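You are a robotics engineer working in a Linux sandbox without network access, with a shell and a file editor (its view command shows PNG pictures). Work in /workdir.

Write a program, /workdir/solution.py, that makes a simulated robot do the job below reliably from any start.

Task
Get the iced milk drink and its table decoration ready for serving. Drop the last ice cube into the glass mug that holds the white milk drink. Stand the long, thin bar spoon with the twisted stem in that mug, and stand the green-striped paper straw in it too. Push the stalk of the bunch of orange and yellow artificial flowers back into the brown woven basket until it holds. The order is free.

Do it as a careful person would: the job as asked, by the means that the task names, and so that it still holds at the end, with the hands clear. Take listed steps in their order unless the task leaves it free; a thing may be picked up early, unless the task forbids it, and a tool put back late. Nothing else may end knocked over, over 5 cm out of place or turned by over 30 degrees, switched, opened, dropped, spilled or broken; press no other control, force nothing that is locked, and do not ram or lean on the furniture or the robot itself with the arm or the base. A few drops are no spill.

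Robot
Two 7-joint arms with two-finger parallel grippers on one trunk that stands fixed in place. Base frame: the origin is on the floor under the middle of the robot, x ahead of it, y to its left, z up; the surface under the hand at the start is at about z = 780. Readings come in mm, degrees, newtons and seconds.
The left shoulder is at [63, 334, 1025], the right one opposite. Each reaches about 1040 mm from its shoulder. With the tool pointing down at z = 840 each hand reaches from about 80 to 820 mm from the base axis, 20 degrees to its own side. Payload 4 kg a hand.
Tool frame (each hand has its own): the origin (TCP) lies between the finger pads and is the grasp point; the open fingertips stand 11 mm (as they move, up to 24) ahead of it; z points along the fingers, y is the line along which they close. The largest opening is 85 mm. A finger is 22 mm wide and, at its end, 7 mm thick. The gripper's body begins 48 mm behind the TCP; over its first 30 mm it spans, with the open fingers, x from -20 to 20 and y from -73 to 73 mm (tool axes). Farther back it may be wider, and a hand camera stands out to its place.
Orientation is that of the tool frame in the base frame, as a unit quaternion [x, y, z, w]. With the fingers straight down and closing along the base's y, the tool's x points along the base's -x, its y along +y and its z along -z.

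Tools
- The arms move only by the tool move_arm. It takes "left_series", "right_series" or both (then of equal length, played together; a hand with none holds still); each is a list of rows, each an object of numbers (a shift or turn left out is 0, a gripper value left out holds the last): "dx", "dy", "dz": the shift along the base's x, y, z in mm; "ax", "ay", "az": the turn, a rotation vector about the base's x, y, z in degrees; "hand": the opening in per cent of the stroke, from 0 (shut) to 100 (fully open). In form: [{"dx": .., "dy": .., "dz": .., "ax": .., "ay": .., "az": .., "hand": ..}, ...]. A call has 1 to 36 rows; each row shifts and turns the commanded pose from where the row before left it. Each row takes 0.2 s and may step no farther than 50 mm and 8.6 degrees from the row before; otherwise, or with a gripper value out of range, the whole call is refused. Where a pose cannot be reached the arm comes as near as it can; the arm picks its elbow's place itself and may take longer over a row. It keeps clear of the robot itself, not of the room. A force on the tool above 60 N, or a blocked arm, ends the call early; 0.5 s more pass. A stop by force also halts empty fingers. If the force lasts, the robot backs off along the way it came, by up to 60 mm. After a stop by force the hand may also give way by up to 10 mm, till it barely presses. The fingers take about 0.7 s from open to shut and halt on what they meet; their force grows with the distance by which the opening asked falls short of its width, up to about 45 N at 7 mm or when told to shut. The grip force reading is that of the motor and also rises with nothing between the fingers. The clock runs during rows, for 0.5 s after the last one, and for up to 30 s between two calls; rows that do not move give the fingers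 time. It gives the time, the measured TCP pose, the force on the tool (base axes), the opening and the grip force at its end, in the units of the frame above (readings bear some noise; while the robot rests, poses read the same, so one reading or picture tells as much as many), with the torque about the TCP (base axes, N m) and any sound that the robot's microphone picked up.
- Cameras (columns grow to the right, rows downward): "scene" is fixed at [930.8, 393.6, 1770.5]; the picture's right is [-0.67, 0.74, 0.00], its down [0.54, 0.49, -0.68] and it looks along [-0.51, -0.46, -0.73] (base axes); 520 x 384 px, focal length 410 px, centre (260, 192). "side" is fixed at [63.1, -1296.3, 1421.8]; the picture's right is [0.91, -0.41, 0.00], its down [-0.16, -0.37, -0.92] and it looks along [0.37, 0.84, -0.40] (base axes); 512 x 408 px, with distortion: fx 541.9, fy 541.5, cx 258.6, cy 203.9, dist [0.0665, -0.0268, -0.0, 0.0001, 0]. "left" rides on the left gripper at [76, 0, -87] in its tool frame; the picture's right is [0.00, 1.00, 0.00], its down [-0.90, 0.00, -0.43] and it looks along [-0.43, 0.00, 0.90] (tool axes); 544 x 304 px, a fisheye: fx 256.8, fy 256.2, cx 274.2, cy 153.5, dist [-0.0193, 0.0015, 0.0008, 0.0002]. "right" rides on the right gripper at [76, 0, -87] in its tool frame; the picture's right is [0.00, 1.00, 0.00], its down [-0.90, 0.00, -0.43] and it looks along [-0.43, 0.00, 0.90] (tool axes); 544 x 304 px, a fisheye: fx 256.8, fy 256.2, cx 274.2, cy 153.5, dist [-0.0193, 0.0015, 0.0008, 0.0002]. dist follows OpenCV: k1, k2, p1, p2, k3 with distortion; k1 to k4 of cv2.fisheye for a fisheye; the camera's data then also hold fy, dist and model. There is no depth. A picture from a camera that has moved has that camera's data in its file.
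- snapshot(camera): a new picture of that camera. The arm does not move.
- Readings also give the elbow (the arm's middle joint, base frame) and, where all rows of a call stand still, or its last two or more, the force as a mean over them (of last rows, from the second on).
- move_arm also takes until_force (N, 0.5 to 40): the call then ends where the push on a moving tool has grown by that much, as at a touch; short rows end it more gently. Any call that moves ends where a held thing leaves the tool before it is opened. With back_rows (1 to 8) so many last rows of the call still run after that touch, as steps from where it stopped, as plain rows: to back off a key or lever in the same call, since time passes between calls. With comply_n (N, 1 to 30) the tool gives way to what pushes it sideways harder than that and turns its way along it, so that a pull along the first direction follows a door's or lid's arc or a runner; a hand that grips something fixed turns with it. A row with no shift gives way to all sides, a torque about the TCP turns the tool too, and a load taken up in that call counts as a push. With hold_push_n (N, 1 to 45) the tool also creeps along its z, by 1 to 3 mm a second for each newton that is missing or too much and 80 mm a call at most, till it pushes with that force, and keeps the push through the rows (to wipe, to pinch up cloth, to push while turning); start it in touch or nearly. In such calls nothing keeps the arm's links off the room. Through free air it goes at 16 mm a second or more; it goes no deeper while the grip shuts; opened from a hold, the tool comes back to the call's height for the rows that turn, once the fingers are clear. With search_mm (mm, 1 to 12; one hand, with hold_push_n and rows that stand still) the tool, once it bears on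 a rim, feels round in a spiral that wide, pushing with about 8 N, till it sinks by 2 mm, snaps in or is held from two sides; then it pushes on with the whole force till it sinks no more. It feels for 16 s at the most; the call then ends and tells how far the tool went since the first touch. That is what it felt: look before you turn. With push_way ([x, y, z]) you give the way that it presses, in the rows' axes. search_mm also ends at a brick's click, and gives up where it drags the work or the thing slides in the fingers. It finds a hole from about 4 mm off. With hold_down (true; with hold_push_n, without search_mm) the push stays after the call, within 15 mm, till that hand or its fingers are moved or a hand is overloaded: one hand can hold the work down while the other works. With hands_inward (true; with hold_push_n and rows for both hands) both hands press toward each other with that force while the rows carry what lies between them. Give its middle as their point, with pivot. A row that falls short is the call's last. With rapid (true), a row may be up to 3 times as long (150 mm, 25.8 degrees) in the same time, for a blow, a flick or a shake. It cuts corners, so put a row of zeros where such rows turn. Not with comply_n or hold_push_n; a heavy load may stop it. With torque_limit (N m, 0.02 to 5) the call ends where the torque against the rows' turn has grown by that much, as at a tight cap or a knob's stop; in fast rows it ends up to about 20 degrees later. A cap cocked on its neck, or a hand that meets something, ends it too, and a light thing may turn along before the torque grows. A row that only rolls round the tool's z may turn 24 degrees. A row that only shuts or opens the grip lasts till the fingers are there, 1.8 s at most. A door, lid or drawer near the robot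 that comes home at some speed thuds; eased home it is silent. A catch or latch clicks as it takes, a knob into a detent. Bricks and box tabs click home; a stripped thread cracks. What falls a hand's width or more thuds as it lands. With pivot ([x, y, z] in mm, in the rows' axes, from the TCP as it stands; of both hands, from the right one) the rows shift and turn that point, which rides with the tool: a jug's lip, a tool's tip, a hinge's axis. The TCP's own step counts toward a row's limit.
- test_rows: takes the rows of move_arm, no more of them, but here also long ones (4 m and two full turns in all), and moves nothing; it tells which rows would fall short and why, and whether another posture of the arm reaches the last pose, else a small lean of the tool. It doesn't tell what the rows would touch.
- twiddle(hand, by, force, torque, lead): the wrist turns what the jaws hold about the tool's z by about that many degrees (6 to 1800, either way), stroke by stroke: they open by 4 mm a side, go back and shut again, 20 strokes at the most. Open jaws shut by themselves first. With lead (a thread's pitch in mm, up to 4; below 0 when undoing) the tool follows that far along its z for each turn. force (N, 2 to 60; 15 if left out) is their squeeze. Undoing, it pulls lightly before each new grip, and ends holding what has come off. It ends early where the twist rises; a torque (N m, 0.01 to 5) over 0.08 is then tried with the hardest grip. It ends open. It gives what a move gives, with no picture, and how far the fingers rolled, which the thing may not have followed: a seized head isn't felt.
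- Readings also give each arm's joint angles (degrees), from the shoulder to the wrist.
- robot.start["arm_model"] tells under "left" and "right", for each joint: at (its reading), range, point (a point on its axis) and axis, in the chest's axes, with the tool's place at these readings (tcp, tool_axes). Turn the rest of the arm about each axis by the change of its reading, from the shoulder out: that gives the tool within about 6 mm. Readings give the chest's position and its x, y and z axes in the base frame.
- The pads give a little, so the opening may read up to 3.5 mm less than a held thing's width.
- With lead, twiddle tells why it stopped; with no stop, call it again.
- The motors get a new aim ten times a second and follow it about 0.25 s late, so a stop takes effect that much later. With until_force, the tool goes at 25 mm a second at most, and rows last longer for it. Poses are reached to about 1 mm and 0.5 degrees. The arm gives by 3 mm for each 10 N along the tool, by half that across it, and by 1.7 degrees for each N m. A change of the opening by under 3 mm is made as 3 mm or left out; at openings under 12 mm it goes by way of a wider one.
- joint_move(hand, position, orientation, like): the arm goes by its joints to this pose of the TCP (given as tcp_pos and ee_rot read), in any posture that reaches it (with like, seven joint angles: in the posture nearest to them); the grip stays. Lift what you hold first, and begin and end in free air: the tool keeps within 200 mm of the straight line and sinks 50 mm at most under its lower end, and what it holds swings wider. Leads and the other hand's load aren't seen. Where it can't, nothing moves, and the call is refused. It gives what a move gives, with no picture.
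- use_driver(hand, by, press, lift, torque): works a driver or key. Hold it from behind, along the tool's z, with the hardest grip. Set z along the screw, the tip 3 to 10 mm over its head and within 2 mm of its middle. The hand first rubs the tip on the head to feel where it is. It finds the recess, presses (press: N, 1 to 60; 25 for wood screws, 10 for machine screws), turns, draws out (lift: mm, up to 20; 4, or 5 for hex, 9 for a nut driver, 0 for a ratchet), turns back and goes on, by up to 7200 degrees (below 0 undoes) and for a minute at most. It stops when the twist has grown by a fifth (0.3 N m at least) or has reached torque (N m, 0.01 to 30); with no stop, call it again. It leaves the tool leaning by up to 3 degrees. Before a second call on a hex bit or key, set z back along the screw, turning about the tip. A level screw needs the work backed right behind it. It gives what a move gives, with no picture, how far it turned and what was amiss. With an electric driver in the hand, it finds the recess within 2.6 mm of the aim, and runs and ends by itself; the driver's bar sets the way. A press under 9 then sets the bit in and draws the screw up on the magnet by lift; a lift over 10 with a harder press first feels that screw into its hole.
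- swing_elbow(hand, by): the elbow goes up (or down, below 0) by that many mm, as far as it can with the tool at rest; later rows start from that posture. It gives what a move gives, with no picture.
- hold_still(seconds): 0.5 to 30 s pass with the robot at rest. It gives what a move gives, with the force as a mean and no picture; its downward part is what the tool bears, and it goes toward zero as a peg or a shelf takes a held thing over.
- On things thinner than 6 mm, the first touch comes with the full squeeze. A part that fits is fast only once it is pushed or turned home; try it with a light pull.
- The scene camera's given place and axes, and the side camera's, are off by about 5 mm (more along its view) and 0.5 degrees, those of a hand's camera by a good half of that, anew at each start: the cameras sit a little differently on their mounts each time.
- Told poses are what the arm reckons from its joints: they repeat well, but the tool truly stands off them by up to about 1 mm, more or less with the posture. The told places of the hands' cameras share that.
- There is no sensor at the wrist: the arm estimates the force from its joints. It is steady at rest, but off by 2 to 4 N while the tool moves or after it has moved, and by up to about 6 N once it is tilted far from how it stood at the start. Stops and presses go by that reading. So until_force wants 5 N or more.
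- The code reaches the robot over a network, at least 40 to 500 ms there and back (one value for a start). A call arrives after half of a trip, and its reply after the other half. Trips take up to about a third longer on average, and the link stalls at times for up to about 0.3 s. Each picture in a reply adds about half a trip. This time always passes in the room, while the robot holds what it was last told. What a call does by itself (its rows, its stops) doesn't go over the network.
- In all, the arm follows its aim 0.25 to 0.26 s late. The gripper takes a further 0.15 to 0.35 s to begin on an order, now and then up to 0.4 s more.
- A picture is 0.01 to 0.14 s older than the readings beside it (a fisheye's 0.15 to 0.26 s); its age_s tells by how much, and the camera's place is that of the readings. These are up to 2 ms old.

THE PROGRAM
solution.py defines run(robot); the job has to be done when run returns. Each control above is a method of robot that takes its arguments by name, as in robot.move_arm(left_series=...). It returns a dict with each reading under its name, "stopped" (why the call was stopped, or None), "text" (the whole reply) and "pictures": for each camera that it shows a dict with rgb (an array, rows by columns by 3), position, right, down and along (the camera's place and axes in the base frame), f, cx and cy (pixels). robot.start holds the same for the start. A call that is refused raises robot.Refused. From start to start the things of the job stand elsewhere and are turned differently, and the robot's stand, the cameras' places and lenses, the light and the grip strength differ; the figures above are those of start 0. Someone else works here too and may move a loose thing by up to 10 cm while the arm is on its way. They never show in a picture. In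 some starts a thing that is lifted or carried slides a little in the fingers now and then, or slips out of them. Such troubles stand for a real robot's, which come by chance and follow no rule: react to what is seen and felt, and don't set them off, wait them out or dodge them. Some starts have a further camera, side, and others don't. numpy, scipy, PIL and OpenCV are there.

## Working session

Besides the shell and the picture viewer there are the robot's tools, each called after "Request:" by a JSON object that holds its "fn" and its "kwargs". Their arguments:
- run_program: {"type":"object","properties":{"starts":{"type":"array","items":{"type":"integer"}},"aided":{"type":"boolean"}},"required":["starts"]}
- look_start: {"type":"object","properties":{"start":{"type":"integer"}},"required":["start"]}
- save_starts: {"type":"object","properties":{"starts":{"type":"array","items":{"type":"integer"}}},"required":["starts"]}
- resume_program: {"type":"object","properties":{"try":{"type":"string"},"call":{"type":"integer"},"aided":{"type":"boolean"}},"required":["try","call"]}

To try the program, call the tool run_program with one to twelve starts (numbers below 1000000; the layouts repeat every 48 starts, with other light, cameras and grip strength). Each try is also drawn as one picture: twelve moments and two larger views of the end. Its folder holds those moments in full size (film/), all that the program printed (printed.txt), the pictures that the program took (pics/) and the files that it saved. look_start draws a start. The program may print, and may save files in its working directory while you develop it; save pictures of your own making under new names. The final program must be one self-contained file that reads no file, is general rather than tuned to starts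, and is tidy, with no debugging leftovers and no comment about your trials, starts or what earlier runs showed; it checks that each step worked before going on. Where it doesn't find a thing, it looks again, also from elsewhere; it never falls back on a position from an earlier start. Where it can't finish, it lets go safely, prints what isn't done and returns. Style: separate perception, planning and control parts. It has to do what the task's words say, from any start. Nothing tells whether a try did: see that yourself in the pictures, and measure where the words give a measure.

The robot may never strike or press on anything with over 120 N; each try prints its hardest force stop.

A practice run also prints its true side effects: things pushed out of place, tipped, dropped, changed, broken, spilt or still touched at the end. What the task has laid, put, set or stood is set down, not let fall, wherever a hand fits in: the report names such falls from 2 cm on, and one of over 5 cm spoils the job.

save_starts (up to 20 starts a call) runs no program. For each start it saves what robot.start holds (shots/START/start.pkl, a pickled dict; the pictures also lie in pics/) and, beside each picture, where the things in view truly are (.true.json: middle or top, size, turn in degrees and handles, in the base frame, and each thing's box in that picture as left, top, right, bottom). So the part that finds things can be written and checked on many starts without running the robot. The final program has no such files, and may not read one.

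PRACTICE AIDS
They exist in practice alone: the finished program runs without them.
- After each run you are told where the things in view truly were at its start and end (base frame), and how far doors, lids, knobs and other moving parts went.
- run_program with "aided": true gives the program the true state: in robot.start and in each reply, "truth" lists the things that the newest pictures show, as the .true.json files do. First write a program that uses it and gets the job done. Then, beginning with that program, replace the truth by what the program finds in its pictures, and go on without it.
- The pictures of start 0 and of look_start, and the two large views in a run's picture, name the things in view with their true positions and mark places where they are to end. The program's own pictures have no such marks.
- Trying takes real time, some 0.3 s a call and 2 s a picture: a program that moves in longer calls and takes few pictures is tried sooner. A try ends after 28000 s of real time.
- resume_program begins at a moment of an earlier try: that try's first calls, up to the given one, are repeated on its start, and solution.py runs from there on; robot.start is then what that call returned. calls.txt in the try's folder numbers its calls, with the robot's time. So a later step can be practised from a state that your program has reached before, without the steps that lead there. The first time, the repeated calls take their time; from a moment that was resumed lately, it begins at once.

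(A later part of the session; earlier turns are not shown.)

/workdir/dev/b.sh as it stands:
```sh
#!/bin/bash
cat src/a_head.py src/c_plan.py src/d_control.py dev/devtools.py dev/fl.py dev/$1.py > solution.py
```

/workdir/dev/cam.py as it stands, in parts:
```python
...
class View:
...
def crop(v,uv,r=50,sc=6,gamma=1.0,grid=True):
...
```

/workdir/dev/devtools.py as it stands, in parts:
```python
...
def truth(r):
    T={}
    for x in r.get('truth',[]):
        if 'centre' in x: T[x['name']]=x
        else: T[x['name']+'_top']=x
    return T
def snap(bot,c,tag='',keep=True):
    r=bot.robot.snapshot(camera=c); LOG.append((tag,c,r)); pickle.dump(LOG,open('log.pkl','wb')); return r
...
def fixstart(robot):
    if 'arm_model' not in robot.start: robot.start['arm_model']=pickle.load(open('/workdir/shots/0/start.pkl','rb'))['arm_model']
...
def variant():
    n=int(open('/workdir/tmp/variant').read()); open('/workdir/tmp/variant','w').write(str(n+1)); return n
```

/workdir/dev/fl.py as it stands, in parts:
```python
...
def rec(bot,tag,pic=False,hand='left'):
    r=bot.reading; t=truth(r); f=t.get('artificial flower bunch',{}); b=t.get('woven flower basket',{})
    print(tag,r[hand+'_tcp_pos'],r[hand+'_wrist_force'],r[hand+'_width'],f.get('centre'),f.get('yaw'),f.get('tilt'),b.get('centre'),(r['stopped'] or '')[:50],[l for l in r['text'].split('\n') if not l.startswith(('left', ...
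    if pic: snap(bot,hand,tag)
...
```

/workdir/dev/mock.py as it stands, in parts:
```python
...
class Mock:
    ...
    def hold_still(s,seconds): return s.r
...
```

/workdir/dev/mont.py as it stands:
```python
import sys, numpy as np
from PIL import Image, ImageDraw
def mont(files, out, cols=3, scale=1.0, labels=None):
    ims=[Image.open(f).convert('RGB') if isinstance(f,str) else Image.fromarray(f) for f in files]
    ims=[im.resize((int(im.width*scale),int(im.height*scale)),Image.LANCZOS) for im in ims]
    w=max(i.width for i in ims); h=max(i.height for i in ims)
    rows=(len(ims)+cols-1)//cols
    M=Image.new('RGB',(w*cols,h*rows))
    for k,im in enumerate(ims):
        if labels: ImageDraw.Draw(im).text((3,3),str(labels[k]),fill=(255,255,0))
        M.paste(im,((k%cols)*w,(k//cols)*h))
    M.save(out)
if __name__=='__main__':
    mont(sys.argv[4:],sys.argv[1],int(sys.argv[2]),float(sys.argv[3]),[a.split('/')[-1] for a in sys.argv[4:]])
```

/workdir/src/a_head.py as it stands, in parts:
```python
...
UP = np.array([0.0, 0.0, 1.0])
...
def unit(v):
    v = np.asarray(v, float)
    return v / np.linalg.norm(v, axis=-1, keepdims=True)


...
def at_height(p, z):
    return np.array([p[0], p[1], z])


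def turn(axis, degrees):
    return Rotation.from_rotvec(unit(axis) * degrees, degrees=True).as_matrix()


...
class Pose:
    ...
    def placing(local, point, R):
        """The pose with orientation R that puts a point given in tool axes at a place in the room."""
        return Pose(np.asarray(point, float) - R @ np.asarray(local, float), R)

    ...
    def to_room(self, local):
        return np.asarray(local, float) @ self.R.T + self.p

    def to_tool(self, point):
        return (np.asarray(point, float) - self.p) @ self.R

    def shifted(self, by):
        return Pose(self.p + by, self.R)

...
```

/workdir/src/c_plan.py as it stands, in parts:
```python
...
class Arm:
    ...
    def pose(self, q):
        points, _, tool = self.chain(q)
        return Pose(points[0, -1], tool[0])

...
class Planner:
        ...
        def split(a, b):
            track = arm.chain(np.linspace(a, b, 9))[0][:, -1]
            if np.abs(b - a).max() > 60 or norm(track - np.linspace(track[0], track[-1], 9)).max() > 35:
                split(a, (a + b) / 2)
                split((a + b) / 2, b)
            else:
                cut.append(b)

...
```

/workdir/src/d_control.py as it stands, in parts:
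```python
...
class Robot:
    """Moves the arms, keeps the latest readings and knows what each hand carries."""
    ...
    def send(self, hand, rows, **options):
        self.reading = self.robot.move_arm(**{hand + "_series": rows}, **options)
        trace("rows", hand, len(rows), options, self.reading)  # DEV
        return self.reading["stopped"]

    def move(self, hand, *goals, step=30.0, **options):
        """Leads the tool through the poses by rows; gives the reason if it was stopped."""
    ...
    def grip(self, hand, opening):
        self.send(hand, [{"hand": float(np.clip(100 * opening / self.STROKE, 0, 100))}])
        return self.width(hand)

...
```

Request:
{"fn": "run_program", "kwargs": {"starts": [1], "aided": true}}

```text
start 1: the program ran to its end; ended at 116 s after 71 calls; force stops 0; side effects: straws straw3 broken; picture: runs/037_start1/film.png
truly, at the start (base frame, mm): ice cube middle [822.0, -324.0, 796.0], turned 143.0 degrees; glass mug middle [404.0, 84.0, 846.0], turned -79.0 degrees; bar spoon middle [357.0, -211.0, 784.0], turned 102.0 degrees; glass mug top [399.0, 107.0, 791.0], turned -79.0 degrees; paper straw middle [450.0, -405.0, 783.0], turned -70.0 degrees; woven flower basket middle [570.0, -158.0, 826.0], turned 78.0 degrees; artificial flower bunch middle [478.0, 254.0, 836.0], turned -138.0 degrees; clear plastic tub middle [700.0, 50.0, 812.0], turned -88.0 degrees; coconut jelly middle [699.0, 50.0, 790.0]
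truly, at the end (base frame, mm): ice cube middle [395.0, 84.0, 841.0], turned 169.0 degrees; glass mug middle [404.0, 84.0, 846.0], turned -79.0 degrees; bar spoon middle [400.0, 147.0, 917.0], turned -89.0 degrees; glass mug top [399.0, 107.0, 791.0], turned -79.0 degrees; paper straw middle [415.0, 96.0, 877.0], turned 165.0 degrees; woven flower basket middle [570.0, -158.0, 826.0], turned 78.0 degrees; artificial flower bunch middle [478.0, 254.0, 836.0], turned -138.0 degrees; clear plastic tub middle [700.0, 50.0, 812.0], turned -88.0 degrees; coconut jelly middle [699.0, 50.0, 790.0]
truly, parts that move: kitchen scale tare button slides from 0 (shut) to 2 (open) mm: -0 at the start, -0 to -0 on the way, -0 at the end; dial turns from 0 (shut) to 355 (open) degrees: 0 at the start, 0 to 0 on the way, 0 at the end
ice hover [753.0, -272.2, 984.0] [0.0, 0.9, -1.6] 45.2 [822.0, -324.0, 796.0] 143.0 0  []
ice near [800.7, -308.3, 856.8] [0.2, 0.2, -0.4] 45.2 [822.0, -324.0, 796.0] 143.0 0  []
ice shut [817.7, -320.3, 811.3] [-0.1, 0.7, -0.1] 24.8 [823.0, -324.0, 796.0] 143.0 0  []
ice up [817.3, -320.3, 981.8] [-0.1, 0.2, -1.1] 24.8 [823.0, -324.0, 966.0] 143.0 0  []
over mug [398.7, 105.8, 995.6] [0.1, -0.3, 0.4] 24.8 [399.0, 106.0, 979.0] -180.0 25  []
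dropped [399.0, 107.0, 900.7] [0.8, -0.5, 0.3] 34.7 [393.0, 97.0, 834.0] 144.0 176  []
above [399.5, 106.8, 1056.1] [-0.8, -0.8, 0.2] 34.7 [392.0, 95.0, 835.0] 143.0 176  []
hover [426.6, -342.2, 984.4] [1.1, -1.1, 0.0] 25.5 [450.0, -405.0, 783.0] -70.0 0  []
at [427.5, -342.9, 805.3] [0.6, -0.5, 0.1] 25.5 [450.0, -405.0, 783.0] -70.0 0  []
shut [427.9, -342.6, 804.7] [0.6, -0.3, 0.4] 2.4 [451.0, -405.0, 783.0] -70.0 15  []
up [427.3, -342.6, 985.1] [0.2, -1.1, -1.2] 2.4 [450.0, -405.0, 964.0] -70.0 15  []
over mug [488.9, 106.8, 1127.4] [-0.5, 2.9, -2.7] 2.4 [481.0, 107.0, 1058.0] 180.0 66  []
in [425.7, 107.2, 951.6] [-1.0, 2.8, -2.0] 2.4 [417.0, 107.0, 883.0] 180.0 66  []
open [425.6, 107.2, 951.6] [-1.1, 2.8, -2.2] 22.1 [417.0, 107.0, 878.0] 179.0 63  []
away [353.0, 107.2, 1086.2] [-1.6, 3.0, -3.1] 22.1 [417.0, 107.0, 878.0] 179.0 63  []
hover [364.3, -245.6, 984.7] [0.1, -0.8, -1.5] 25.8 [357.0, -211.0, 784.0] 102.0 0  []
at [364.5, -245.7, 804.6] [0.7, -0.7, -0.4] 25.8 [357.0, -211.0, 784.0] 102.0 0  []
shut [364.4, -245.7, 804.7] [0.9, -0.7, -0.5] 4.1 [357.0, -211.0, 784.0] 102.0 0  []
up [363.9, -245.2, 984.9] [1.0, -0.4, -1.2] 4.1 [357.0, -210.0, 964.0] 102.0 0  []
over mug [398.7, 203.2, 1140.7] [-0.8, 1.7, -1.2] 4.1 [399.0, 209.0, 1098.0] -90.0 67  []
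in [398.8, 140.5, 966.9] [-2.0, 2.0, 3.2] 4.1 [399.0, 145.0, 922.0] -90.0 66  []
open [399.3, 140.2, 965.7] [-2.0, 2.2, 0.0] 22.1 [400.0, 147.0, 917.0] -89.0 61  []
away [399.1, 67.2, 1099.0] [-1.3, 2.2, -1.1] 22.1 [400.0, 147.0, 917.0] -89.0 61  []
```

View /workdir/runs/037_start1/film.png

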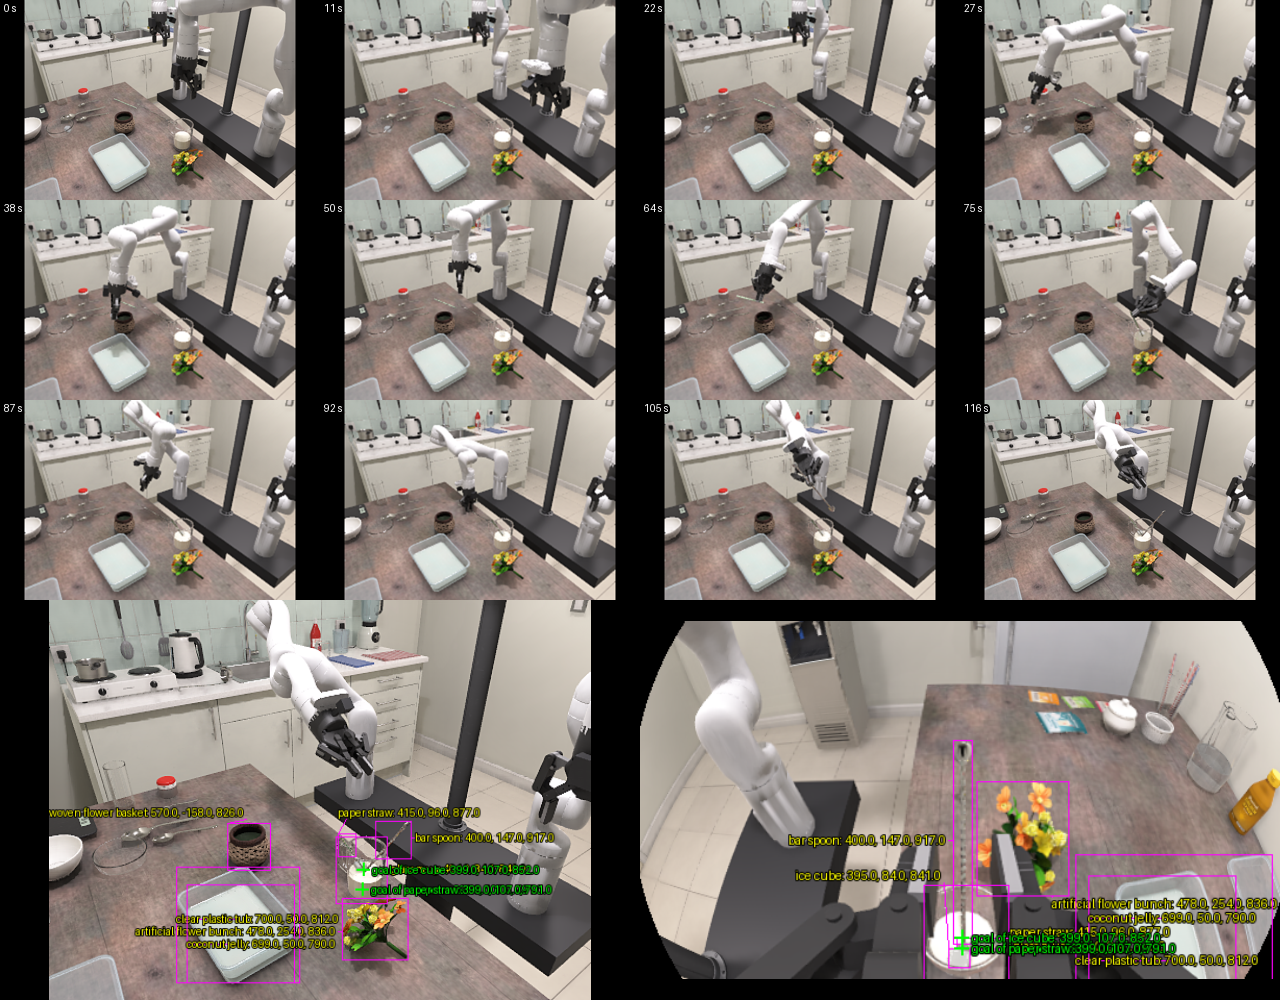

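```bash
cd /workdir && ls runs/037_start1 && cat runs/037_start1/calls.txt | cut -c1-130 | sed -n 20,60p
```

```text
calls.txt
film
film.png
log.pkl
pics
printed.txt
solution.py
20 37.7 s joint_move
21 39.6 s joint_move
22 39.7 s snapshot
23 42.6 s move_arm
24 43.6 s move_arm
25 43.7 s snapshot
26 45.7 s move_arm
27 45.8 s snapshot
28 46.9 s move_arm
29 49.8 s joint_move
30 51.7 s joint_move
31 51.9 s snapshot
32 53.9 s move_arm
33 55.9 s move_arm
34 56.0 s snapshot
35 57.7 s move_arm
36 60.3 s move_arm
37 60.4 s snapshot
38 63.5 s joint_move
39 66.3 s joint_move
40 69.6 s joint_move
41 72.3 s joint_move
42 72.4 s snapshot
43 74.7 s move_arm
44 76.9 s move_arm
45 77.0 s snapshot
46 78.3 s move_arm
47 80.5 s move_arm
48 80.6 s snapshot
49 81.9 s move_arm
50 84.4 s joint_move
51 86.9 s joint_move
52 88.8 s joint_move
53 88.9 s snapshot
54 90.8 s move_arm
55 92.1 s move_arm
56 92.2 s snapshot
57 93.6 s move_arm
58 96.0 s move_arm
59 96.2 s snapshot
60 99.1 s joint_move
```

```bash
cd /workdir && cat > dev/e18.py <<'EOF'
def run(robot):
    global trace
    fixstart(robot); bot=Robot(robot)
    tr=trace; trace=lambda *a:None
    V=variant()
    def r(tag):
        R=bot.reading; t=truth(R).get('paper straw',{})
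        print(tag,R['right_tcp_pos'],'w',R['right_width'],'g',R['right_grip_force'],t.get('centre'),t.get('yaw'),t.get('tilt'),(R['stopped'] or '')[:60],[l for l in R['text'].split('\n') if not l.startswith(('left','right','chest','clock','stopped'))])
    bot.reading=robot.hold_still(seconds=0.5); G=bot.pose('right'); bot.aim['right']=G
    for o in ((7,6.5,6,5.5,5),(4.5,),(4,),(3.5,),(3,))[V]:
        bot.grip('right',14); r('pre')
        bot.grip('right',o); r(f'ask {o}')
        bot.reading=robot.hold_still(seconds=1); r('  still')
        bot.move('right',G.shifted(UP*30),step=10); r('  up')
        bot.move('right',G,step=10)
    bot.grip('right',20); bot.move('right',G.shifted(UP*100))
EOF
echo 0 > tmp/variant; bash dev/b.sh e18
```

```text
(no output)
```

Request:
{"fn": "resume_program", "kwargs": {"try": "037_start1", "call": 34, "aided": true}}

```text
start 1: the program ran to its end; ended at 92 s after 28 calls; force stops 0; side effects: none; picture: runs/038_start1/film.png
truly, at the start (base frame, mm): ice cube middle [822.0, -324.0, 796.0], turned 143.0 degrees; glass mug middle [404.0, 84.0, 846.0], turned -79.0 degrees; bar spoon middle [357.0, -211.0, 784.0], turned 102.0 degrees; glass mug top [399.0, 107.0, 791.0], turned -79.0 degrees; paper straw middle [450.0, -405.0, 783.0], turned -70.0 degrees; woven flower basket middle [570.0, -158.0, 826.0], turned 78.0 degrees; artificial flower bunch middle [478.0, 254.0, 836.0], turned -138.0 degrees; clear plastic tub middle [700.0, 50.0, 812.0], turned -88.0 degrees; coconut jelly middle [699.0, 50.0, 790.0]
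truly, at the end (base frame, mm): ice cube middle [392.0, 95.0, 835.0], turned 143.0 degrees; glass mug middle [404.0, 84.0, 846.0], turned -79.0 degrees; bar spoon middle [357.0, -211.0, 784.0], turned 102.0 degrees; glass mug top [399.0, 107.0, 791.0], turned -79.0 degrees; paper straw middle [450.0, -405.0, 783.0], turned -70.0 degrees; woven flower basket middle [570.0, -158.0, 826.0], turned 78.0 degrees; spoon middle [670.0, -370.0, 789.0], turned -4.0 degrees; teaspoon middle [640.0, -540.0, 787.0], turned 5.0 degrees; serving spoon middle [700.0, -435.0, 791.0], turned 3.0 degrees; dial middle [640.0, -640.0, 828.0], turned to 0.0 degrees (shut 0.0, open 355.0); kitchen timer middle [640.0, -640.0, 797.0], turned -90.0 degrees; artificial flower bunch middle [478.0, 254.0, 836.0], turned -138.0 degrees; glass ice bowl middle [851.0, -344.0, 798.0], turned -90.0 degrees
truly, parts that move: kitchen scale tare button slides from 0 (shut) to 2 (open) mm: -0 at the start, -0 to -0 on the way, -0 at the end; dial turns from 0 (shut) to 355 (open) degrees: 0 at the start, 0 to 0 on the way, 0 at the end
pre [428.0, -342.3, 804.8] w 13.6 g 0.0 [450.0, -405.0, 783.0] -70.0 0  []
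ask 7 [428.0, -342.3, 804.7] w 7.5 g 0.1 [450.0, -405.0, 783.0] -70.0 0  []
  still [428.0, -342.3, 804.7] w 7.5 g 0.0 [450.0, -405.0, 783.0] -70.0 0  []
  up [426.9, -342.4, 835.1] w 7.5 g 0.1 [450.0, -405.0, 783.0] -70.0 0  []
pre [426.9, -342.5, 805.1] w 14.3 g 0.0 [449.0, -405.0, 783.0] -70.0 23  []
ask 6.5 [426.9, -342.5, 805.1] w 7.1 g 0.0 [449.0, -405.0, 783.0] -70.0 23  []
  still [426.9, -342.5, 805.1] w 7.1 g 0.0 [449.0, -405.0, 783.0] -70.0 23  []
  up [427.0, -342.1, 834.9] w 7.1 g 0.0 [449.0, -405.0, 783.0] -70.0 23  []
pre [427.3, -342.6, 804.8] w 13.9 g 0.0 [446.0, -406.0, 783.0] -73.0 157  []
ask 6 [427.3, -342.6, 804.8] w 6.1 g 0.0 [452.0, -404.0, 783.0] -68.0 157  []
  still [427.3, -342.6, 804.8] w 6.1 g 0.0 [452.0, -404.0, 783.0] -68.0 157  []
  up [427.2, -342.8, 835.2] w 6.1 g 0.0 [451.0, -405.0, 783.0] -68.0 157  []
pre [427.2, -342.7, 804.8] w 13.9 g 0.1 [451.0, -405.0, 783.0] -69.0 157  []
ask 5.5 [427.2, -342.7, 804.7] w 6.5 g 0.1 [451.0, -405.0, 783.0] -69.0 157  []
  still [427.2, -342.7, 804.7] w 6.5 g 0.1 [451.0, -405.0, 783.0] -69.0 157  []
  up [427.2, -342.6, 834.8] w 6.5 g 0.1 [451.0, -405.0, 783.0] -69.0 157  []
pre [427.2, -342.7, 804.8] w 14.3 g 0.1 [451.0, -405.0, 783.0] -69.0 157  []
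ask 5 [427.2, -342.7, 804.8] w 5.1 g 3.0 [450.0, -405.0, 783.0] -70.0 157  []
  still [427.2, -342.7, 804.8] w 5.1 g 3.4 [450.0, -405.0, 783.0] -70.0 157  []
  up [427.0, -342.4, 835.0] w 5.1 g 3.7 [450.0, -405.0, 813.0] -70.0 157  []
```

Request:
{"fn": "resume_program", "kwargs": {"try": "037_start1", "call": 34, "aided": true}}

```text
start 1: the program ran to its end; ended at 67 s after 8 calls; force stops 0; side effects: none; picture: runs/039_start1/film.png
truly, at the start (base frame, mm): ice cube middle [822.0, -324.0, 796.0], turned 143.0 degrees; glass mug middle [404.0, 84.0, 846.0], turned -79.0 degrees; bar spoon middle [357.0, -211.0, 784.0], turned 102.0 degrees; glass mug top [399.0, 107.0, 791.0], turned -79.0 degrees; paper straw middle [450.0, -405.0, 783.0], turned -70.0 degrees; woven flower basket middle [570.0, -158.0, 826.0], turned 78.0 degrees; artificial flower bunch middle [478.0, 254.0, 836.0], turned -138.0 degrees; clear plastic tub middle [700.0, 50.0, 812.0], turned -88.0 degrees; coconut jelly middle [699.0, 50.0, 790.0]
truly, at the end (base frame, mm): glass mug middle [404.0, 84.0, 846.0], turned -79.0 degrees; bar spoon middle [357.0, -211.0, 784.0], turned 102.0 degrees; glass mug top [399.0, 107.0, 791.0], turned -79.0 degrees; paper straw middle [449.0, -405.0, 783.0], turned -70.0 degrees; woven flower basket middle [570.0, -158.0, 826.0], turned 78.0 degrees; spoon middle [670.0, -370.0, 789.0], turned -4.0 degrees; teaspoon middle [640.0, -540.0, 787.0], turned 5.0 degrees; serving spoon middle [700.0, -435.0, 791.0], turned 3.0 degrees; dial middle [640.0, -640.0, 828.0], turned to 0.0 degrees (shut 0.0, open 355.0); kitchen timer middle [640.0, -640.0, 797.0], turned -90.0 degrees; artificial flower bunch middle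 [478.0, 254.0, 836.0], turned -138.0 degrees; glass ice bowl middle [851.0, -344.0, 798.0], turned -90.0 degrees
truly, parts that move: dial turns from 0 (shut) to 355 (open) degrees: 0 at the start, 0 to 0 on the way, 0 at the end
pre [427.9, -342.5, 804.5] w 13.6 g 0.1 [450.0, -405.0, 783.0] -70.0 0  []
ask 4.5 [427.9, -342.5, 804.5] w 5.4 g 8.8 [451.0, -405.0, 783.0] -70.0 2  []
  still [427.9, -342.5, 804.4] w 5.4 g 9.7 [451.0, -405.0, 783.0] -70.0 2  []
  up [427.3, -342.7, 835.1] w 5.4 g 9.0 [450.0, -405.0, 813.0] -70.0 2  []
```

Request:
{"fn": "resume_program", "kwargs": {"try": "037_start1", "call": 34, "aided": true}}

```text
start 1: the program ran to its end; ended at 67 s after 8 calls; force stops 0; side effects: none; picture: runs/040_start1/film.png
truly, at the start (base frame, mm): ice cube middle [822.0, -324.0, 796.0], turned 143.0 degrees; glass mug middle [404.0, 84.0, 846.0], turned -79.0 degrees; bar spoon middle [357.0, -211.0, 784.0], turned 102.0 degrees; glass mug top [399.0, 107.0, 791.0], turned -79.0 degrees; paper straw middle [450.0, -405.0, 783.0], turned -70.0 degrees; woven flower basket middle [570.0, -158.0, 826.0], turned 78.0 degrees; artificial flower bunch middle [478.0, 254.0, 836.0], turned -138.0 degrees; clear plastic tub middle [700.0, 50.0, 812.0], turned -88.0 degrees; coconut jelly middle [699.0, 50.0, 790.0]
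truly, at the end (base frame, mm): glass mug middle [404.0, 84.0, 846.0], turned -79.0 degrees; bar spoon middle [357.0, -211.0, 784.0], turned 102.0 degrees; glass mug top [399.0, 107.0, 791.0], turned -79.0 degrees; paper straw middle [449.0, -405.0, 783.0], turned -70.0 degrees; woven flower basket middle [570.0, -158.0, 826.0], turned 78.0 degrees; spoon middle [670.0, -370.0, 789.0], turned -4.0 degrees; teaspoon middle [640.0, -540.0, 787.0], turned 5.0 degrees; serving spoon middle [700.0, -435.0, 791.0], turned 3.0 degrees; dial middle [640.0, -640.0, 828.0], turned to 0.0 degrees (shut 0.0, open 355.0); kitchen timer middle [640.0, -640.0, 797.0], turned -90.0 degrees; artificial flower bunch middle [478.0, 254.0, 836.0], turned -138.0 degrees; glass ice bowl middle [851.0, -344.0, 798.0], turned -90.0 degrees
truly, parts that move: dial turns from 0 (shut) to 355 (open) degrees: 0 at the start, 0 to 0 on the way, 0 at the end
pre [427.9, -342.5, 804.5] w 13.6 g 0.1 [450.0, -405.0, 783.0] -70.0 0  []
ask 4 [427.9, -342.5, 804.5] w 5.4 g 8.8 [451.0, -405.0, 783.0] -70.0 2  []
  still [427.9, -342.5, 804.4] w 5.4 g 9.7 [451.0, -405.0, 783.0] -70.0 2  []
  up [427.3, -342.7, 835.1] w 5.4 g 9.0 [450.0, -405.0, 813.0] -70.0 2  []
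```

Request:
{"fn": "resume_program", "kwargs": {"try": "037_start1", "call": 34, "aided": true}}

```text
start 1: the program ran to its end; ended at 67 s after 8 calls; force stops 0; side effects: none; picture: runs/041_start1/film.png
truly, at the start (base frame, mm): ice cube middle [822.0, -324.0, 796.0], turned 143.0 degrees; glass mug middle [404.0, 84.0, 846.0], turned -79.0 degrees; bar spoon middle [357.0, -211.0, 784.0], turned 102.0 degrees; glass mug top [399.0, 107.0, 791.0], turned -79.0 degrees; paper straw middle [450.0, -405.0, 783.0], turned -70.0 degrees; woven flower basket middle [570.0, -158.0, 826.0], turned 78.0 degrees; artificial flower bunch middle [478.0, 254.0, 836.0], turned -138.0 degrees; clear plastic tub middle [700.0, 50.0, 812.0], turned -88.0 degrees; coconut jelly middle [699.0, 50.0, 790.0]
truly, at the end (base frame, mm): glass mug middle [404.0, 84.0, 846.0], turned -79.0 degrees; bar spoon middle [357.0, -211.0, 784.0], turned 102.0 degrees; glass mug top [399.0, 107.0, 791.0], turned -79.0 degrees; paper straw middle [449.0, -405.0, 783.0], turned -70.0 degrees; woven flower basket middle [570.0, -158.0, 826.0], turned 78.0 degrees; spoon middle [670.0, -370.0, 789.0], turned -4.0 degrees; teaspoon middle [640.0, -540.0, 787.0], turned 5.0 degrees; serving spoon middle [700.0, -435.0, 791.0], turned 3.0 degrees; dial middle [640.0, -640.0, 828.0], turned to 0.0 degrees (shut 0.0, open 355.0); kitchen timer middle [640.0, -640.0, 797.0], turned -90.0 degrees; artificial flower bunch middle [478.0, 254.0, 836.0], turned -138.0 degrees; glass ice bowl middle [851.0, -344.0, 798.0], turned -90.0 degrees
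truly, parts that move: dial turns from 0 (shut) to 355 (open) degrees: 0 at the start, 0 to 0 on the way, 0 at the end
pre [427.9, -342.5, 804.5] w 13.6 g 0.1 [450.0, -405.0, 783.0] -70.0 0  []
ask 3.5 [427.9, -342.5, 804.5] w 5.4 g 8.8 [451.0, -405.0, 783.0] -70.0 2  []
  still [427.9, -342.5, 804.4] w 5.4 g 9.7 [451.0, -405.0, 783.0] -70.0 2  []
  up [427.3, -342.7, 835.1] w 5.4 g 9.0 [450.0, -405.0, 813.0] -70.0 2  []
```

Request:
{"fn": "resume_program", "kwargs": {"try": "037_start1", "call": 34, "aided": true}}

```text
start 1: the program ran to its end; ended at 67 s after 8 calls; force stops 0; side effects: straws straw3 broken; picture: runs/042_start1/film.png
truly, at the start (base frame, mm): ice cube middle [822.0, -324.0, 796.0], turned 143.0 degrees; glass mug middle [404.0, 84.0, 846.0], turned -79.0 degrees; bar spoon middle [357.0, -211.0, 784.0], turned 102.0 degrees; glass mug top [399.0, 107.0, 791.0], turned -79.0 degrees; paper straw middle [450.0, -405.0, 783.0], turned -70.0 degrees; woven flower basket middle [570.0, -158.0, 826.0], turned 78.0 degrees; artificial flower bunch middle [478.0, 254.0, 836.0], turned -138.0 degrees; clear plastic tub middle [700.0, 50.0, 812.0], turned -88.0 degrees; coconut jelly middle [699.0, 50.0, 790.0]
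truly, at the end (base frame, mm): glass mug middle [404.0, 84.0, 846.0], turned -79.0 degrees; bar spoon middle [357.0, -211.0, 784.0], turned 102.0 degrees; glass mug top [399.0, 107.0, 791.0], turned -79.0 degrees; paper straw middle [447.0, -406.0, 781.0], turned -70.0 degrees; woven flower basket middle [570.0, -158.0, 826.0], turned 78.0 degrees; spoon middle [670.0, -370.0, 789.0], turned -4.0 degrees; teaspoon middle [640.0, -540.0, 787.0], turned 5.0 degrees; serving spoon middle [700.0, -435.0, 791.0], turned 3.0 degrees; dial middle [640.0, -640.0, 828.0], turned to 0.0 degrees (shut 0.0, open 355.0); kitchen timer middle [640.0, -640.0, 797.0], turned -90.0 degrees; artificial flower bunch middle [478.0, 254.0, 836.0], turned -138.0 degrees; glass ice bowl middle [851.0, -344.0, 798.0], turned -90.0 degrees
truly, parts that move: dial turns from 0 (shut) to 355 (open) degrees: 0 at the start, 0 to 0 on the way, 0 at the end
pre [427.9, -342.5, 804.5] w 13.6 g 0.1 [450.0, -405.0, 783.0] -70.0 0  []
ask 3 [427.9, -342.5, 804.5] w 4.1 g 37.6 [451.0, -405.0, 783.0] -70.0 2  []
  still [427.9, -342.5, 804.4] w 2.4 g 36.9 [451.0, -405.0, 783.0] -70.0 21  []
  up [427.3, -342.7, 835.1] w 2.4 g 36.2 [450.0, -405.0, 813.0] -70.0 21  []
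```

```bash
cd /workdir && cat > dev/e19.py <<'EOF'
def run(robot):
    global trace
    fixstart(robot); bot=Robot(robot)
    tr=trace; trace=lambda *a:None
    bot.reading=robot.hold_still(seconds=0.5); P=bot.pose('left'); bot.aim['left']=P
    rec(bot,'start'); fwd=unit(at_height(P.R[:,2],0)); side=np.cross(UP,fwd); print(fwd)
    V=variant()
    base=np.zeros(3)
    for d in (((0,1.5),(0,-1.5),(1.5,0),(-1.5,0),(0,2.5),(0,-2.5),(2.5,0),(-2.5,0),(0,3.5),(0,-3.5),(3.5,0),(-3.5,0)),)[V]:
        o=fwd*d[0]+side*d[1]
        bot.move('left',bot.aim['left'].shifted(UP*12),step=6); bot.move('left',P.shifted(o+UP*8),step=6)
        bot.move('left',P.shifted(o),step=2); 
        bot.reading=robot.hold_still(seconds=0.5); rec(bot,f'{d}',True)
EOF
echo 0 > tmp/variant; bash dev/b.sh e19
```

```text
(no output)
```

Request:
{"fn": "resume_program", "kwargs": {"try": "020_start1", "call": 34, "aided": true}}

```text
start 1: the program ran to its end; ended at 126 s after 61 calls; force stops 0; side effects: flower bunch is still touched; picture: runs/043_start1/film.png
truly, at the start (base frame, mm): ice cube middle [822.0, -324.0, 796.0], turned 143.0 degrees; glass mug middle [404.0, 84.0, 846.0], turned -79.0 degrees; bar spoon middle [357.0, -211.0, 784.0], turned 102.0 degrees; glass mug top [399.0, 107.0, 791.0], turned -79.0 degrees; paper straw middle [450.0, -405.0, 783.0], turned -70.0 degrees; woven flower basket middle [570.0, -158.0, 826.0], turned 78.0 degrees; artificial flower bunch middle [478.0, 254.0, 836.0], turned -138.0 degrees; clear plastic tub middle [700.0, 50.0, 812.0], turned -88.0 degrees; coconut jelly middle [699.0, 50.0, 790.0]
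truly, at the end (base frame, mm): ice cube middle [822.0, -324.0, 796.0], turned 143.0 degrees; glass mug middle [404.0, 84.0, 846.0], turned -79.0 degrees; bar spoon middle [357.0, -211.0, 784.0], turned 102.0 degrees; glass mug top [399.0, 107.0, 791.0], turned -79.0 degrees; paper straw middle [450.0, -405.0, 783.0], turned -70.0 degrees; woven flower basket middle [570.0, -159.0, 826.0], turned 78.0 degrees; artificial flower bunch middle [563.0, -173.0, 917.0], turned -45.0 degrees; clear plastic tub middle [700.0, 50.0, 812.0], turned -88.0 degrees; coconut jelly middle [699.0, 50.0, 790.0]; spoon middle [670.0, -370.0, 789.0], turned -4.0 degrees; serving spoon middle [700.0, -435.0, 791.0], turned 3.0 degrees; glass ice bowl middle [850.0, -345.0, 798.0], turned -90.0 degrees; teaspoon middle [640.0, -540.0, 787.0], turned 5.0 degrees
start [550.5, -151.7, 882.1] [-1.3, 2.3, 0.0] 8.8 [565.0, -173.0, 914.0] -51.0 0 [570.0, -158.0, 826.0]  []
[ 0.94000991 -0.34114715  0.        ]
(0, 1.5) [550.8, -150.6, 885.3] [0.2, 1.9, 3.1] 8.8 [565.0, -172.0, 917.0] -51.0 0 [570.0, -158.0, 826.0]  []
(0, -1.5) [549.6, -154.0, 885.1] [-0.7, 1.9, 3.0] 8.8 [564.0, -175.0, 917.0] -51.0 0 [570.0, -158.0, 826.0]  []
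(1.5, 0) [551.8, -152.9, 885.1] [-1.9, 3.7, 2.4] 8.8 [566.0, -174.0, 917.0] -51.0 0 [570.0, -158.0, 826.0]  []
(-1.5, 0) [548.8, -151.9, 885.0] [-2.3, 3.1, 3.9] 8.8 [564.0, -173.0, 917.0] -51.0 0 [570.0, -158.0, 826.0]  []
(0, 2.5) [550.8, -149.8, 885.0] [-1.5, 1.6, 3.6] 8.8 [565.0, -171.0, 917.0] -50.0 0 [570.0, -158.0, 826.0]  []
(0, -2.5) [549.0, -154.8, 885.0] [-0.6, 1.4, 3.9] 8.8 [564.0, -176.0, 917.0] -50.0 0 [570.0, -159.0, 826.0]  []
(2.5, 0) [552.2, -153.3, 885.1] [-1.5, 2.2, 3.8] 8.8 [567.0, -174.0, 917.0] -50.0 0 [570.0, -159.0, 826.0]  []
(-2.5, 0) [547.4, -151.8, 885.2] [-1.8, 0.7, 3.0] 8.8 [562.0, -173.0, 917.0] -50.0 1 [570.0, -159.0, 826.0]  []
(0, 3.5) [551.2, -148.8, 885.1] [-0.8, 2.4, 4.1] 8.8 [566.0, -170.0, 917.0] -50.0 1 [570.0, -159.0, 826.0]  []
(0, -3.5) [548.8, -155.7, 885.0] [-1.5, 0.8, 4.2] 8.8 [564.0, -177.0, 917.0] -50.0 1 [570.0, -159.0, 826.0]  []
(3.5, 0) [553.4, -153.8, 885.1] [-0.8, 0.3, 3.8] 8.8 [569.0, -175.0, 917.0] -45.0 1 [570.0, -159.0, 826.0]  []
(-3.5, 0) [546.6, -151.2, 885.0] [-0.8, 2.9, 3.7] 8.8 [563.0, -173.0, 917.0] -45.0 1 [570.0, -159.0, 826.0]  []
```

```bash
cd /workdir && cat > dev/t8.py <<'EOF'
import pickle,sys,glob
sys.path.insert(0,'dev')
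from mont import mont
from cam import *
d=glob.glob(f'runs/{sys.argv[1]}*')[0]
L=pickle.load(open(d+'/log.pkl','rb'))
mont([crop(View(r['pictures'][c]),(276,238),25,6,0.5) for t,c,r in L],'tmp/m.png',4,1,[t for t,c,r in L])
EOF
rm -f tmp/m.png; python dev/t8.py 043; grep -v "^(" runs/020_start1/printed.txt | tail -22 | cut -c1-170
```

```text
az -20
45 [549.9, -151.9, 930.7] [0.5, 1.0, -0.8] 8.8 [564.0, -173.0, 962.0] -52.0 0 [570.0, -158.0, 826.0] None []
10 [550.0, -151.8, 895.7] [-1.2, 1.0, -0.2] 8.8 [564.0, -173.0, 927.0] -52.0 0 [570.0, -158.0, 826.0] None []
3 [550.0, -151.6, 888.7] [-0.2, 0.5, -0.9] 8.8 [564.0, -173.0, 920.0] -51.0 0 [570.0, -158.0, 826.0] None []
0 [550.1, -151.8, 885.7] [-0.7, 1.2, -0.9] 8.8 [564.0, -173.0, 917.0] -51.0 0 [570.0, -158.0, 826.0] None []
-2 [550.3, -151.6, 884.6] [-0.4, 1.8, -1.4] 8.8 [564.0, -173.0, 916.0] -51.0 0 [570.0, -158.0, 826.0] None []
-4 [550.3, -151.9, 881.9] [-1.4, 2.3, 0.0] 8.8 [564.0, -173.0, 913.0] -51.0 0 [570.0, -158.0, 826.0] None []
-6 [550.1, -151.7, 879.9] [-0.7, 0.7, -1.1] 8.8 [564.0, -173.0, 911.0] -51.0 0 [570.0, -158.0, 826.0] None []
-8 [550.0, -152.1, 879.3] [-1.0, 0.6, 1.5] 8.8 [564.0, -173.0, 911.0] -51.0 0 [570.0, -158.0, 826.0] None []
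-10 [549.7, -152.1, 878.7] [-2.9, 2.4, 4.7] 8.8 [564.0, -173.0, 910.0] -51.0 0 [570.0, -158.0, 826.0] None []
-12 [549.7, -151.8, 878.0] [-2.4, 1.8, 5.4] 8.8 [564.0, -173.0, 909.0] -51.0 0 [570.0, -158.0, 826.0] None []
-14 [549.8, -152.0, 877.6] [-1.6, 2.1, 7.7] 8.8 [564.0, -173.0, 909.0] -51.0 0 [571.0, -158.0, 826.0] None []
-16 [550.0, -152.3, 877.8] [-5.6, 4.7, 12.4] 8.8 [564.0, -173.0, 909.0] -51.0 0 [571.0, -158.0, 826.0] None []
```

View /workdir/tmp/m.png

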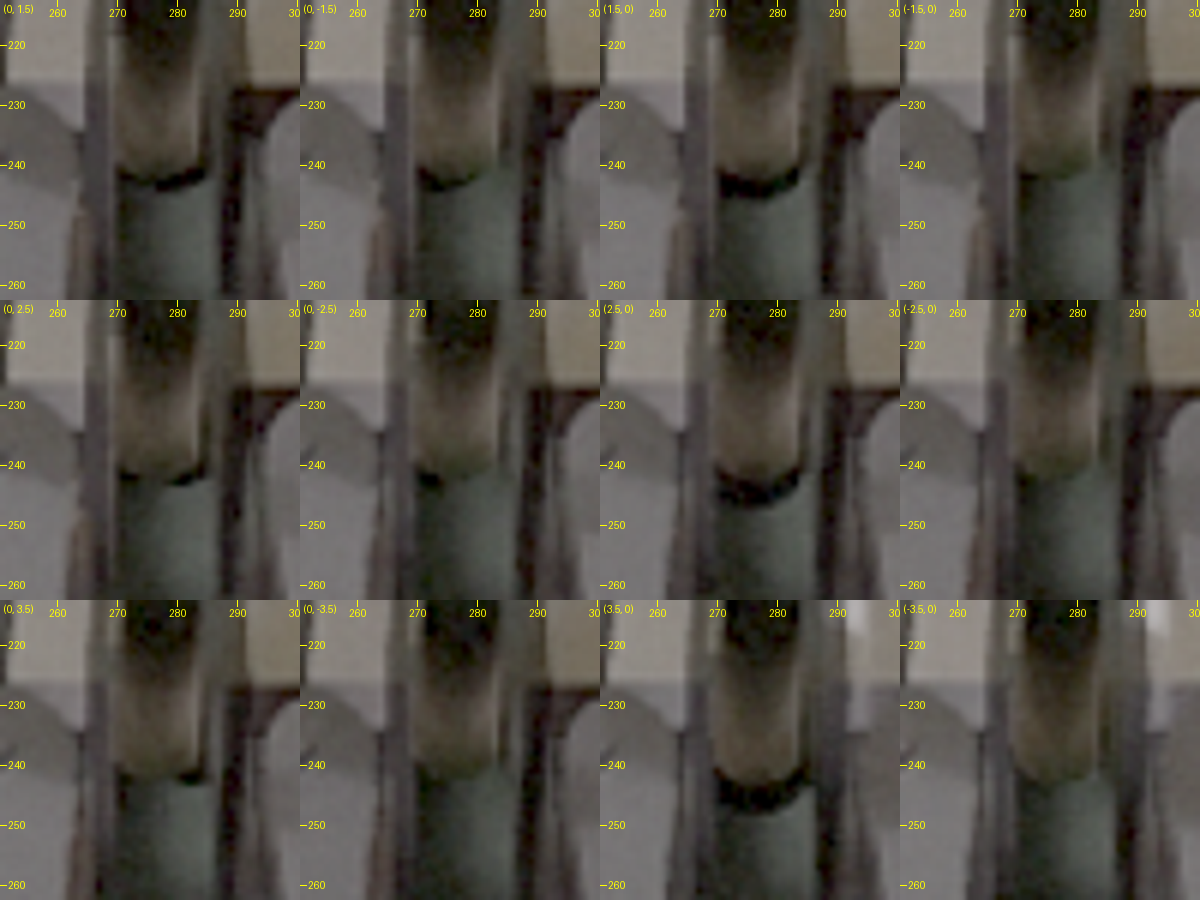

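```bash
cd /workdir && cat > dev/e20.py <<'EOF'
def run(robot):
    global trace
    fixstart(robot); bot=Robot(robot)
    tr=trace; trace=lambda *a:None
    bot.reading=robot.hold_still(seconds=0.5); P=bot.pose('left'); bot.aim['left']=P
    fwd=unit(at_height(P.R[:,2],0)); side=np.cross(UP,fwd)
    V=variant()
    tip=np.array([570,-158,838.5]); tl=P.to_tool(tip); hole=at_height(tip,842); b0=np.array([570,-158,826.])
    def rr(tag):
        r=bot.reading; t=truth(r); b=t.get('woven flower basket',{}); x=bot.pose('left').to_room(tl)-hole
        print(tag,'tip',np.round([x@fwd,x@side,x[2]],1),r['left_wrist_force'],b.get('centre'),b.get('tilt'),(r['stopped'] or '')[:80],[l for l in r['text'].split('\n') if not l.startswith(('left','right','chest','clock','stopped'))])
        return np.array(b['centre'])-b0
    sh=np.zeros(3)
    R=turn(side,10)@P.R if V in (0,2) else P.R
    at=lambda f,s,z:Pose.placing(tl,hole+sh+fwd*f+side*s+UP*z,R)
    bot.move('left',P.shifted(UP*14),step=6)
    if V==0:
      for s in (0,1.5,-1.5,2.5,-2.5,3.5):
        bot.move('left',at(-4,s,10),step=6); bot.move('left',at(-4,s,-4),step=2); rr(f'{s} press')
        bot.move('left',at(4,s,-4),step=1); rr('   slid')
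        bot.move('left',at(3,s,-10),step=2); sh=rr('   down'); snap(bot,'left',str(s))
        bot.move('left',at(4,s,10),step=4); sh=at_height(rr('   out'),0)
    if V==1:
      for d in ((0,2),(2.5,0),(-3,0),(-2.5,2.5)):
        bot.move('left',at(*d,8),step=6); bot.move('left',at(*d,0),step=2)
        bot.send('left',[{}]*3,search_mm=5,hold_push_n=4,push_way=[0,0,-1]); rr(f'{d} search'); snap(bot,'left',str(d))
        bot.aim['left']=bot.pose('left'); bot.move('left',bot.aim['left'].shifted(UP*15),step=4); sh=at_height(rr('   out'),0)
EOF
echo 0 > tmp/variant; bash dev/b.sh e20
```

```text
(no output)
```

Request:
{"fn": "resume_program", "kwargs": {"try": "020_start1", "call": 34, "aided": true}}

```text
start 1: the program ran to its end; ended at 124 s after 38 calls; force stops 0; side effects: flower bunch is still touched; picture: runs/044_start1/film.png
truly, at the start (base frame, mm): ice cube middle [822.0, -324.0, 796.0], turned 143.0 degrees; glass mug middle [404.0, 84.0, 846.0], turned -79.0 degrees; bar spoon middle [357.0, -211.0, 784.0], turned 102.0 degrees; glass mug top [399.0, 107.0, 791.0], turned -79.0 degrees; paper straw middle [450.0, -405.0, 783.0], turned -70.0 degrees; woven flower basket middle [570.0, -158.0, 826.0], turned 78.0 degrees; artificial flower bunch middle [478.0, 254.0, 836.0], turned -138.0 degrees; clear plastic tub middle [700.0, 50.0, 812.0], turned -88.0 degrees; coconut jelly middle [699.0, 50.0, 790.0]
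truly, at the end (base frame, mm): ice cube middle [822.0, -324.0, 796.0], turned 143.0 degrees; glass mug middle [404.0, 84.0, 846.0], turned -79.0 degrees; bar spoon middle [357.0, -211.0, 784.0], turned 102.0 degrees; glass mug top [399.0, 107.0, 791.0], turned -79.0 degrees; paper straw middle [450.0, -405.0, 783.0], turned -70.0 degrees; woven flower basket middle [585.0, -159.0, 826.0], turned 77.0 degrees; artificial flower bunch middle [604.0, -177.0, 922.0], turned -37.0 degrees; clear plastic tub middle [700.0, 50.0, 812.0], turned -88.0 degrees; coconut jelly middle [699.0, 50.0, 790.0]; spoon middle [670.0, -370.0, 789.0], turned -4.0 degrees; serving spoon middle [700.0, -435.0, 791.0], turned 3.0 degrees; glass ice bowl middle [850.0, -345.0, 798.0], turned -90.0 degrees; teaspoon middle [640.0, -540.0, 787.0], turned 5.0 degrees
0 press tip [-3.6 -0.7 -0.2] [-0.1, 2.3, 3.3] [570.0, -158.0, 826.0] 0  []
   slid tip [ 3.1 -0.5 -4.2] [-2.1, 1.5, -1.6] [572.0, -159.0, 826.0] 0  []
   down tip [  1.9  -0.1 -10.5] [0.7, 1.3, 0.8] [572.0, -159.0, 826.0] 0  []
   out tip [ 6.1 -0.1  9.6] [-0.6, 0.7, 0.2] [573.0, -159.0, 826.0] 0  []
1.5 press tip [-1.   1.  -0.4] [-0.5, -0.5, 5.9] [573.0, -159.0, 826.0] 0  []
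   slid tip [ 6.   1.7 -4.3] [-1.2, 1.3, -0.7] [575.0, -158.0, 826.0] 0  []
   down tip [  4.9   1.9 -10.4] [-0.4, 0.1, -1.1] [575.0, -158.0, 826.0] 0  []
   out tip [7.7 3.  9.4] [-0.9, 2.0, 0.0] [575.0, -158.0, 826.0] 0  []
-1.5 press tip [ 0.4  0.7 -0.3] [-1.4, 3.6, 6.8] [575.0, -158.0, 826.0] 0  []
   slid tip [ 7.1  0.6 -5.4] [-0.5, -0.1, -1.2] [575.0, -159.0, 826.0] 0  []
   down tip [  6.5   0.9 -10. ] [0.4, 2.9, 1.2] [575.0, -159.0, 826.0] 0  []
   out tip [7.9 0.2 9.6] [-0.1, 1.3, -0.3] [575.0, -159.0, 826.0] 0  []
2.5 press tip [ 0.4  3.9 -0.2] [-2.1, 3.2, 5.7] [575.0, -159.0, 826.0] 0  []
   slid tip [ 6.8  2.5 -1.2] [-2.1, -0.9, 4.9] [575.0, -159.0, 826.0] 0  []
   down tip [ 6.2  3.8 -9.9] [-1.4, 0.6, 0.7] [575.0, -156.0, 826.0] 0  []
   out tip [6.7 6.8 9.4] [0.6, 0.1, -1.2] [575.0, -154.0, 826.0] 0  []
-2.5 press tip [-1.4  3.6 -0.6] [-1.4, 1.8, 5.1] [575.0, -154.0, 826.0] 0  []
   slid tip [ 5.   3.2 -1.4] [-2.3, 1.3, 5.1] [578.0, -156.0, 826.0] 0  []
   down tip [ 5.7  3.3 -1.6] [-2.4, 1.9, 10.6] [578.0, -156.0, 826.0] 0  []
   out tip [9.8 3.7 9.2] [-2.0, -0.2, 0.5] [578.0, -156.0, 826.0] 0  []
3.5 press tip [ 2.2  9.1 -0.8] [-2.8, 2.3, 6.0] [578.0, -156.0, 826.0] 0  []
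   slid tip [ 8.2  8.2 -0.9] [-2.1, 1.3, 6.5] [583.0, -159.0, 826.0] 0  []
   down tip [ 9.2  8.2 -0.8] [-1.4, 2.6, 11.0] [583.0, -159.0, 826.0] 0  []
   out tip [14.9  8.2  8.2] [-0.1, 0.6, -0.2] [585.0, -159.0, 826.0] 0  []
```

Request:
{"fn": "resume_program", "kwargs": {"try": "020_start1", "call": 34, "aided": true}}

```text
start 1: the program ran to its end; ended at 135 s after 22 calls; force stops 0; side effects: flower bunch is still touched; picture: runs/045_start1/film.png
truly, at the start (base frame, mm): ice cube middle [822.0, -324.0, 796.0], turned 143.0 degrees; glass mug middle [404.0, 84.0, 846.0], turned -79.0 degrees; bar spoon middle [357.0, -211.0, 784.0], turned 102.0 degrees; glass mug top [399.0, 107.0, 791.0], turned -79.0 degrees; paper straw middle [450.0, -405.0, 783.0], turned -70.0 degrees; woven flower basket middle [570.0, -158.0, 826.0], turned 78.0 degrees; artificial flower bunch middle [478.0, 254.0, 836.0], turned -138.0 degrees; clear plastic tub middle [700.0, 50.0, 812.0], turned -88.0 degrees; coconut jelly middle [699.0, 50.0, 790.0]
truly, at the end (base frame, mm): ice cube middle [822.0, -324.0, 796.0], turned 143.0 degrees; glass mug middle [404.0, 84.0, 846.0], turned -79.0 degrees; bar spoon middle [357.0, -211.0, 784.0], turned 102.0 degrees; glass mug top [399.0, 107.0, 791.0], turned -79.0 degrees; paper straw middle [450.0, -405.0, 783.0], turned -70.0 degrees; woven flower basket middle [583.0, -164.0, 826.0], turned 78.0 degrees; artificial flower bunch middle [573.0, -184.0, 930.0], turned -46.0 degrees; clear plastic tub middle [700.0, 50.0, 812.0], turned -88.0 degrees; coconut jelly middle [699.0, 50.0, 790.0]; spoon middle [670.0, -370.0, 789.0], turned -4.0 degrees; serving spoon middle [700.0, -435.0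, 791.0], turned 3.0 degrees; glass ice bowl middle [850.0, -345.0, 798.0], turned -90.0 degrees; teaspoon middle [640.0, -540.0, 787.0], turned 5.0 degrees
(0, 2) search tip [ 1.6  0.4 -6.9] [-1.4, 0.6, 2.7] [572.0, -158.0, 826.0] 0 stopped in row 3 (left hand): it sank and bears again, or is held from two sides ['the left tool went since the first touch: [1.5, -2.0, -6.4]']
   out tip [2.1 0.3 8. ] [0.4, 1.4, 0.4] [572.0, -158.0, 826.0] 0  []
(2.5, 0) search tip [ 2.9 -2.1 -7.1] [-1.6, 1.0, 3.7] [573.0, -161.0, 826.0] 0 stopped in row 3 (left hand): it sank and bears again, or is held from two sides ['the left tool went since the first touch: [-2.2, -2.2, -6.5]']
   out tip [ 2.7 -2.   7.4] [-0.1, 0.9, -0.3] [573.0, -161.0, 826.0] 0  []
(-3, 0) search tip [ 1.  -7.  -0.3] [0.8, 1.1, 3.6] [581.0, -167.0, 826.0] 0  ['the left tool went since the first touch: [-2.6, -4.8, 0.0]']
   out tip [-0.3 -8.  12.9] [-1.5, 1.4, -0.5] [581.0, -167.0, 826.0] 0  []
(-2.5, 2.5) search tip [ 9.9 -8.  -0.3] [0.3, 1.7, 3.6] [583.0, -164.0, 826.0] 0  ['the left tool went since the first touch: [-2.4, -5.0, 0.0]']
   out tip [ 9.7 -7.6 13. ] [-0.6, 0.7, -0.6] [583.0, -164.0, 826.0] 0  []
```

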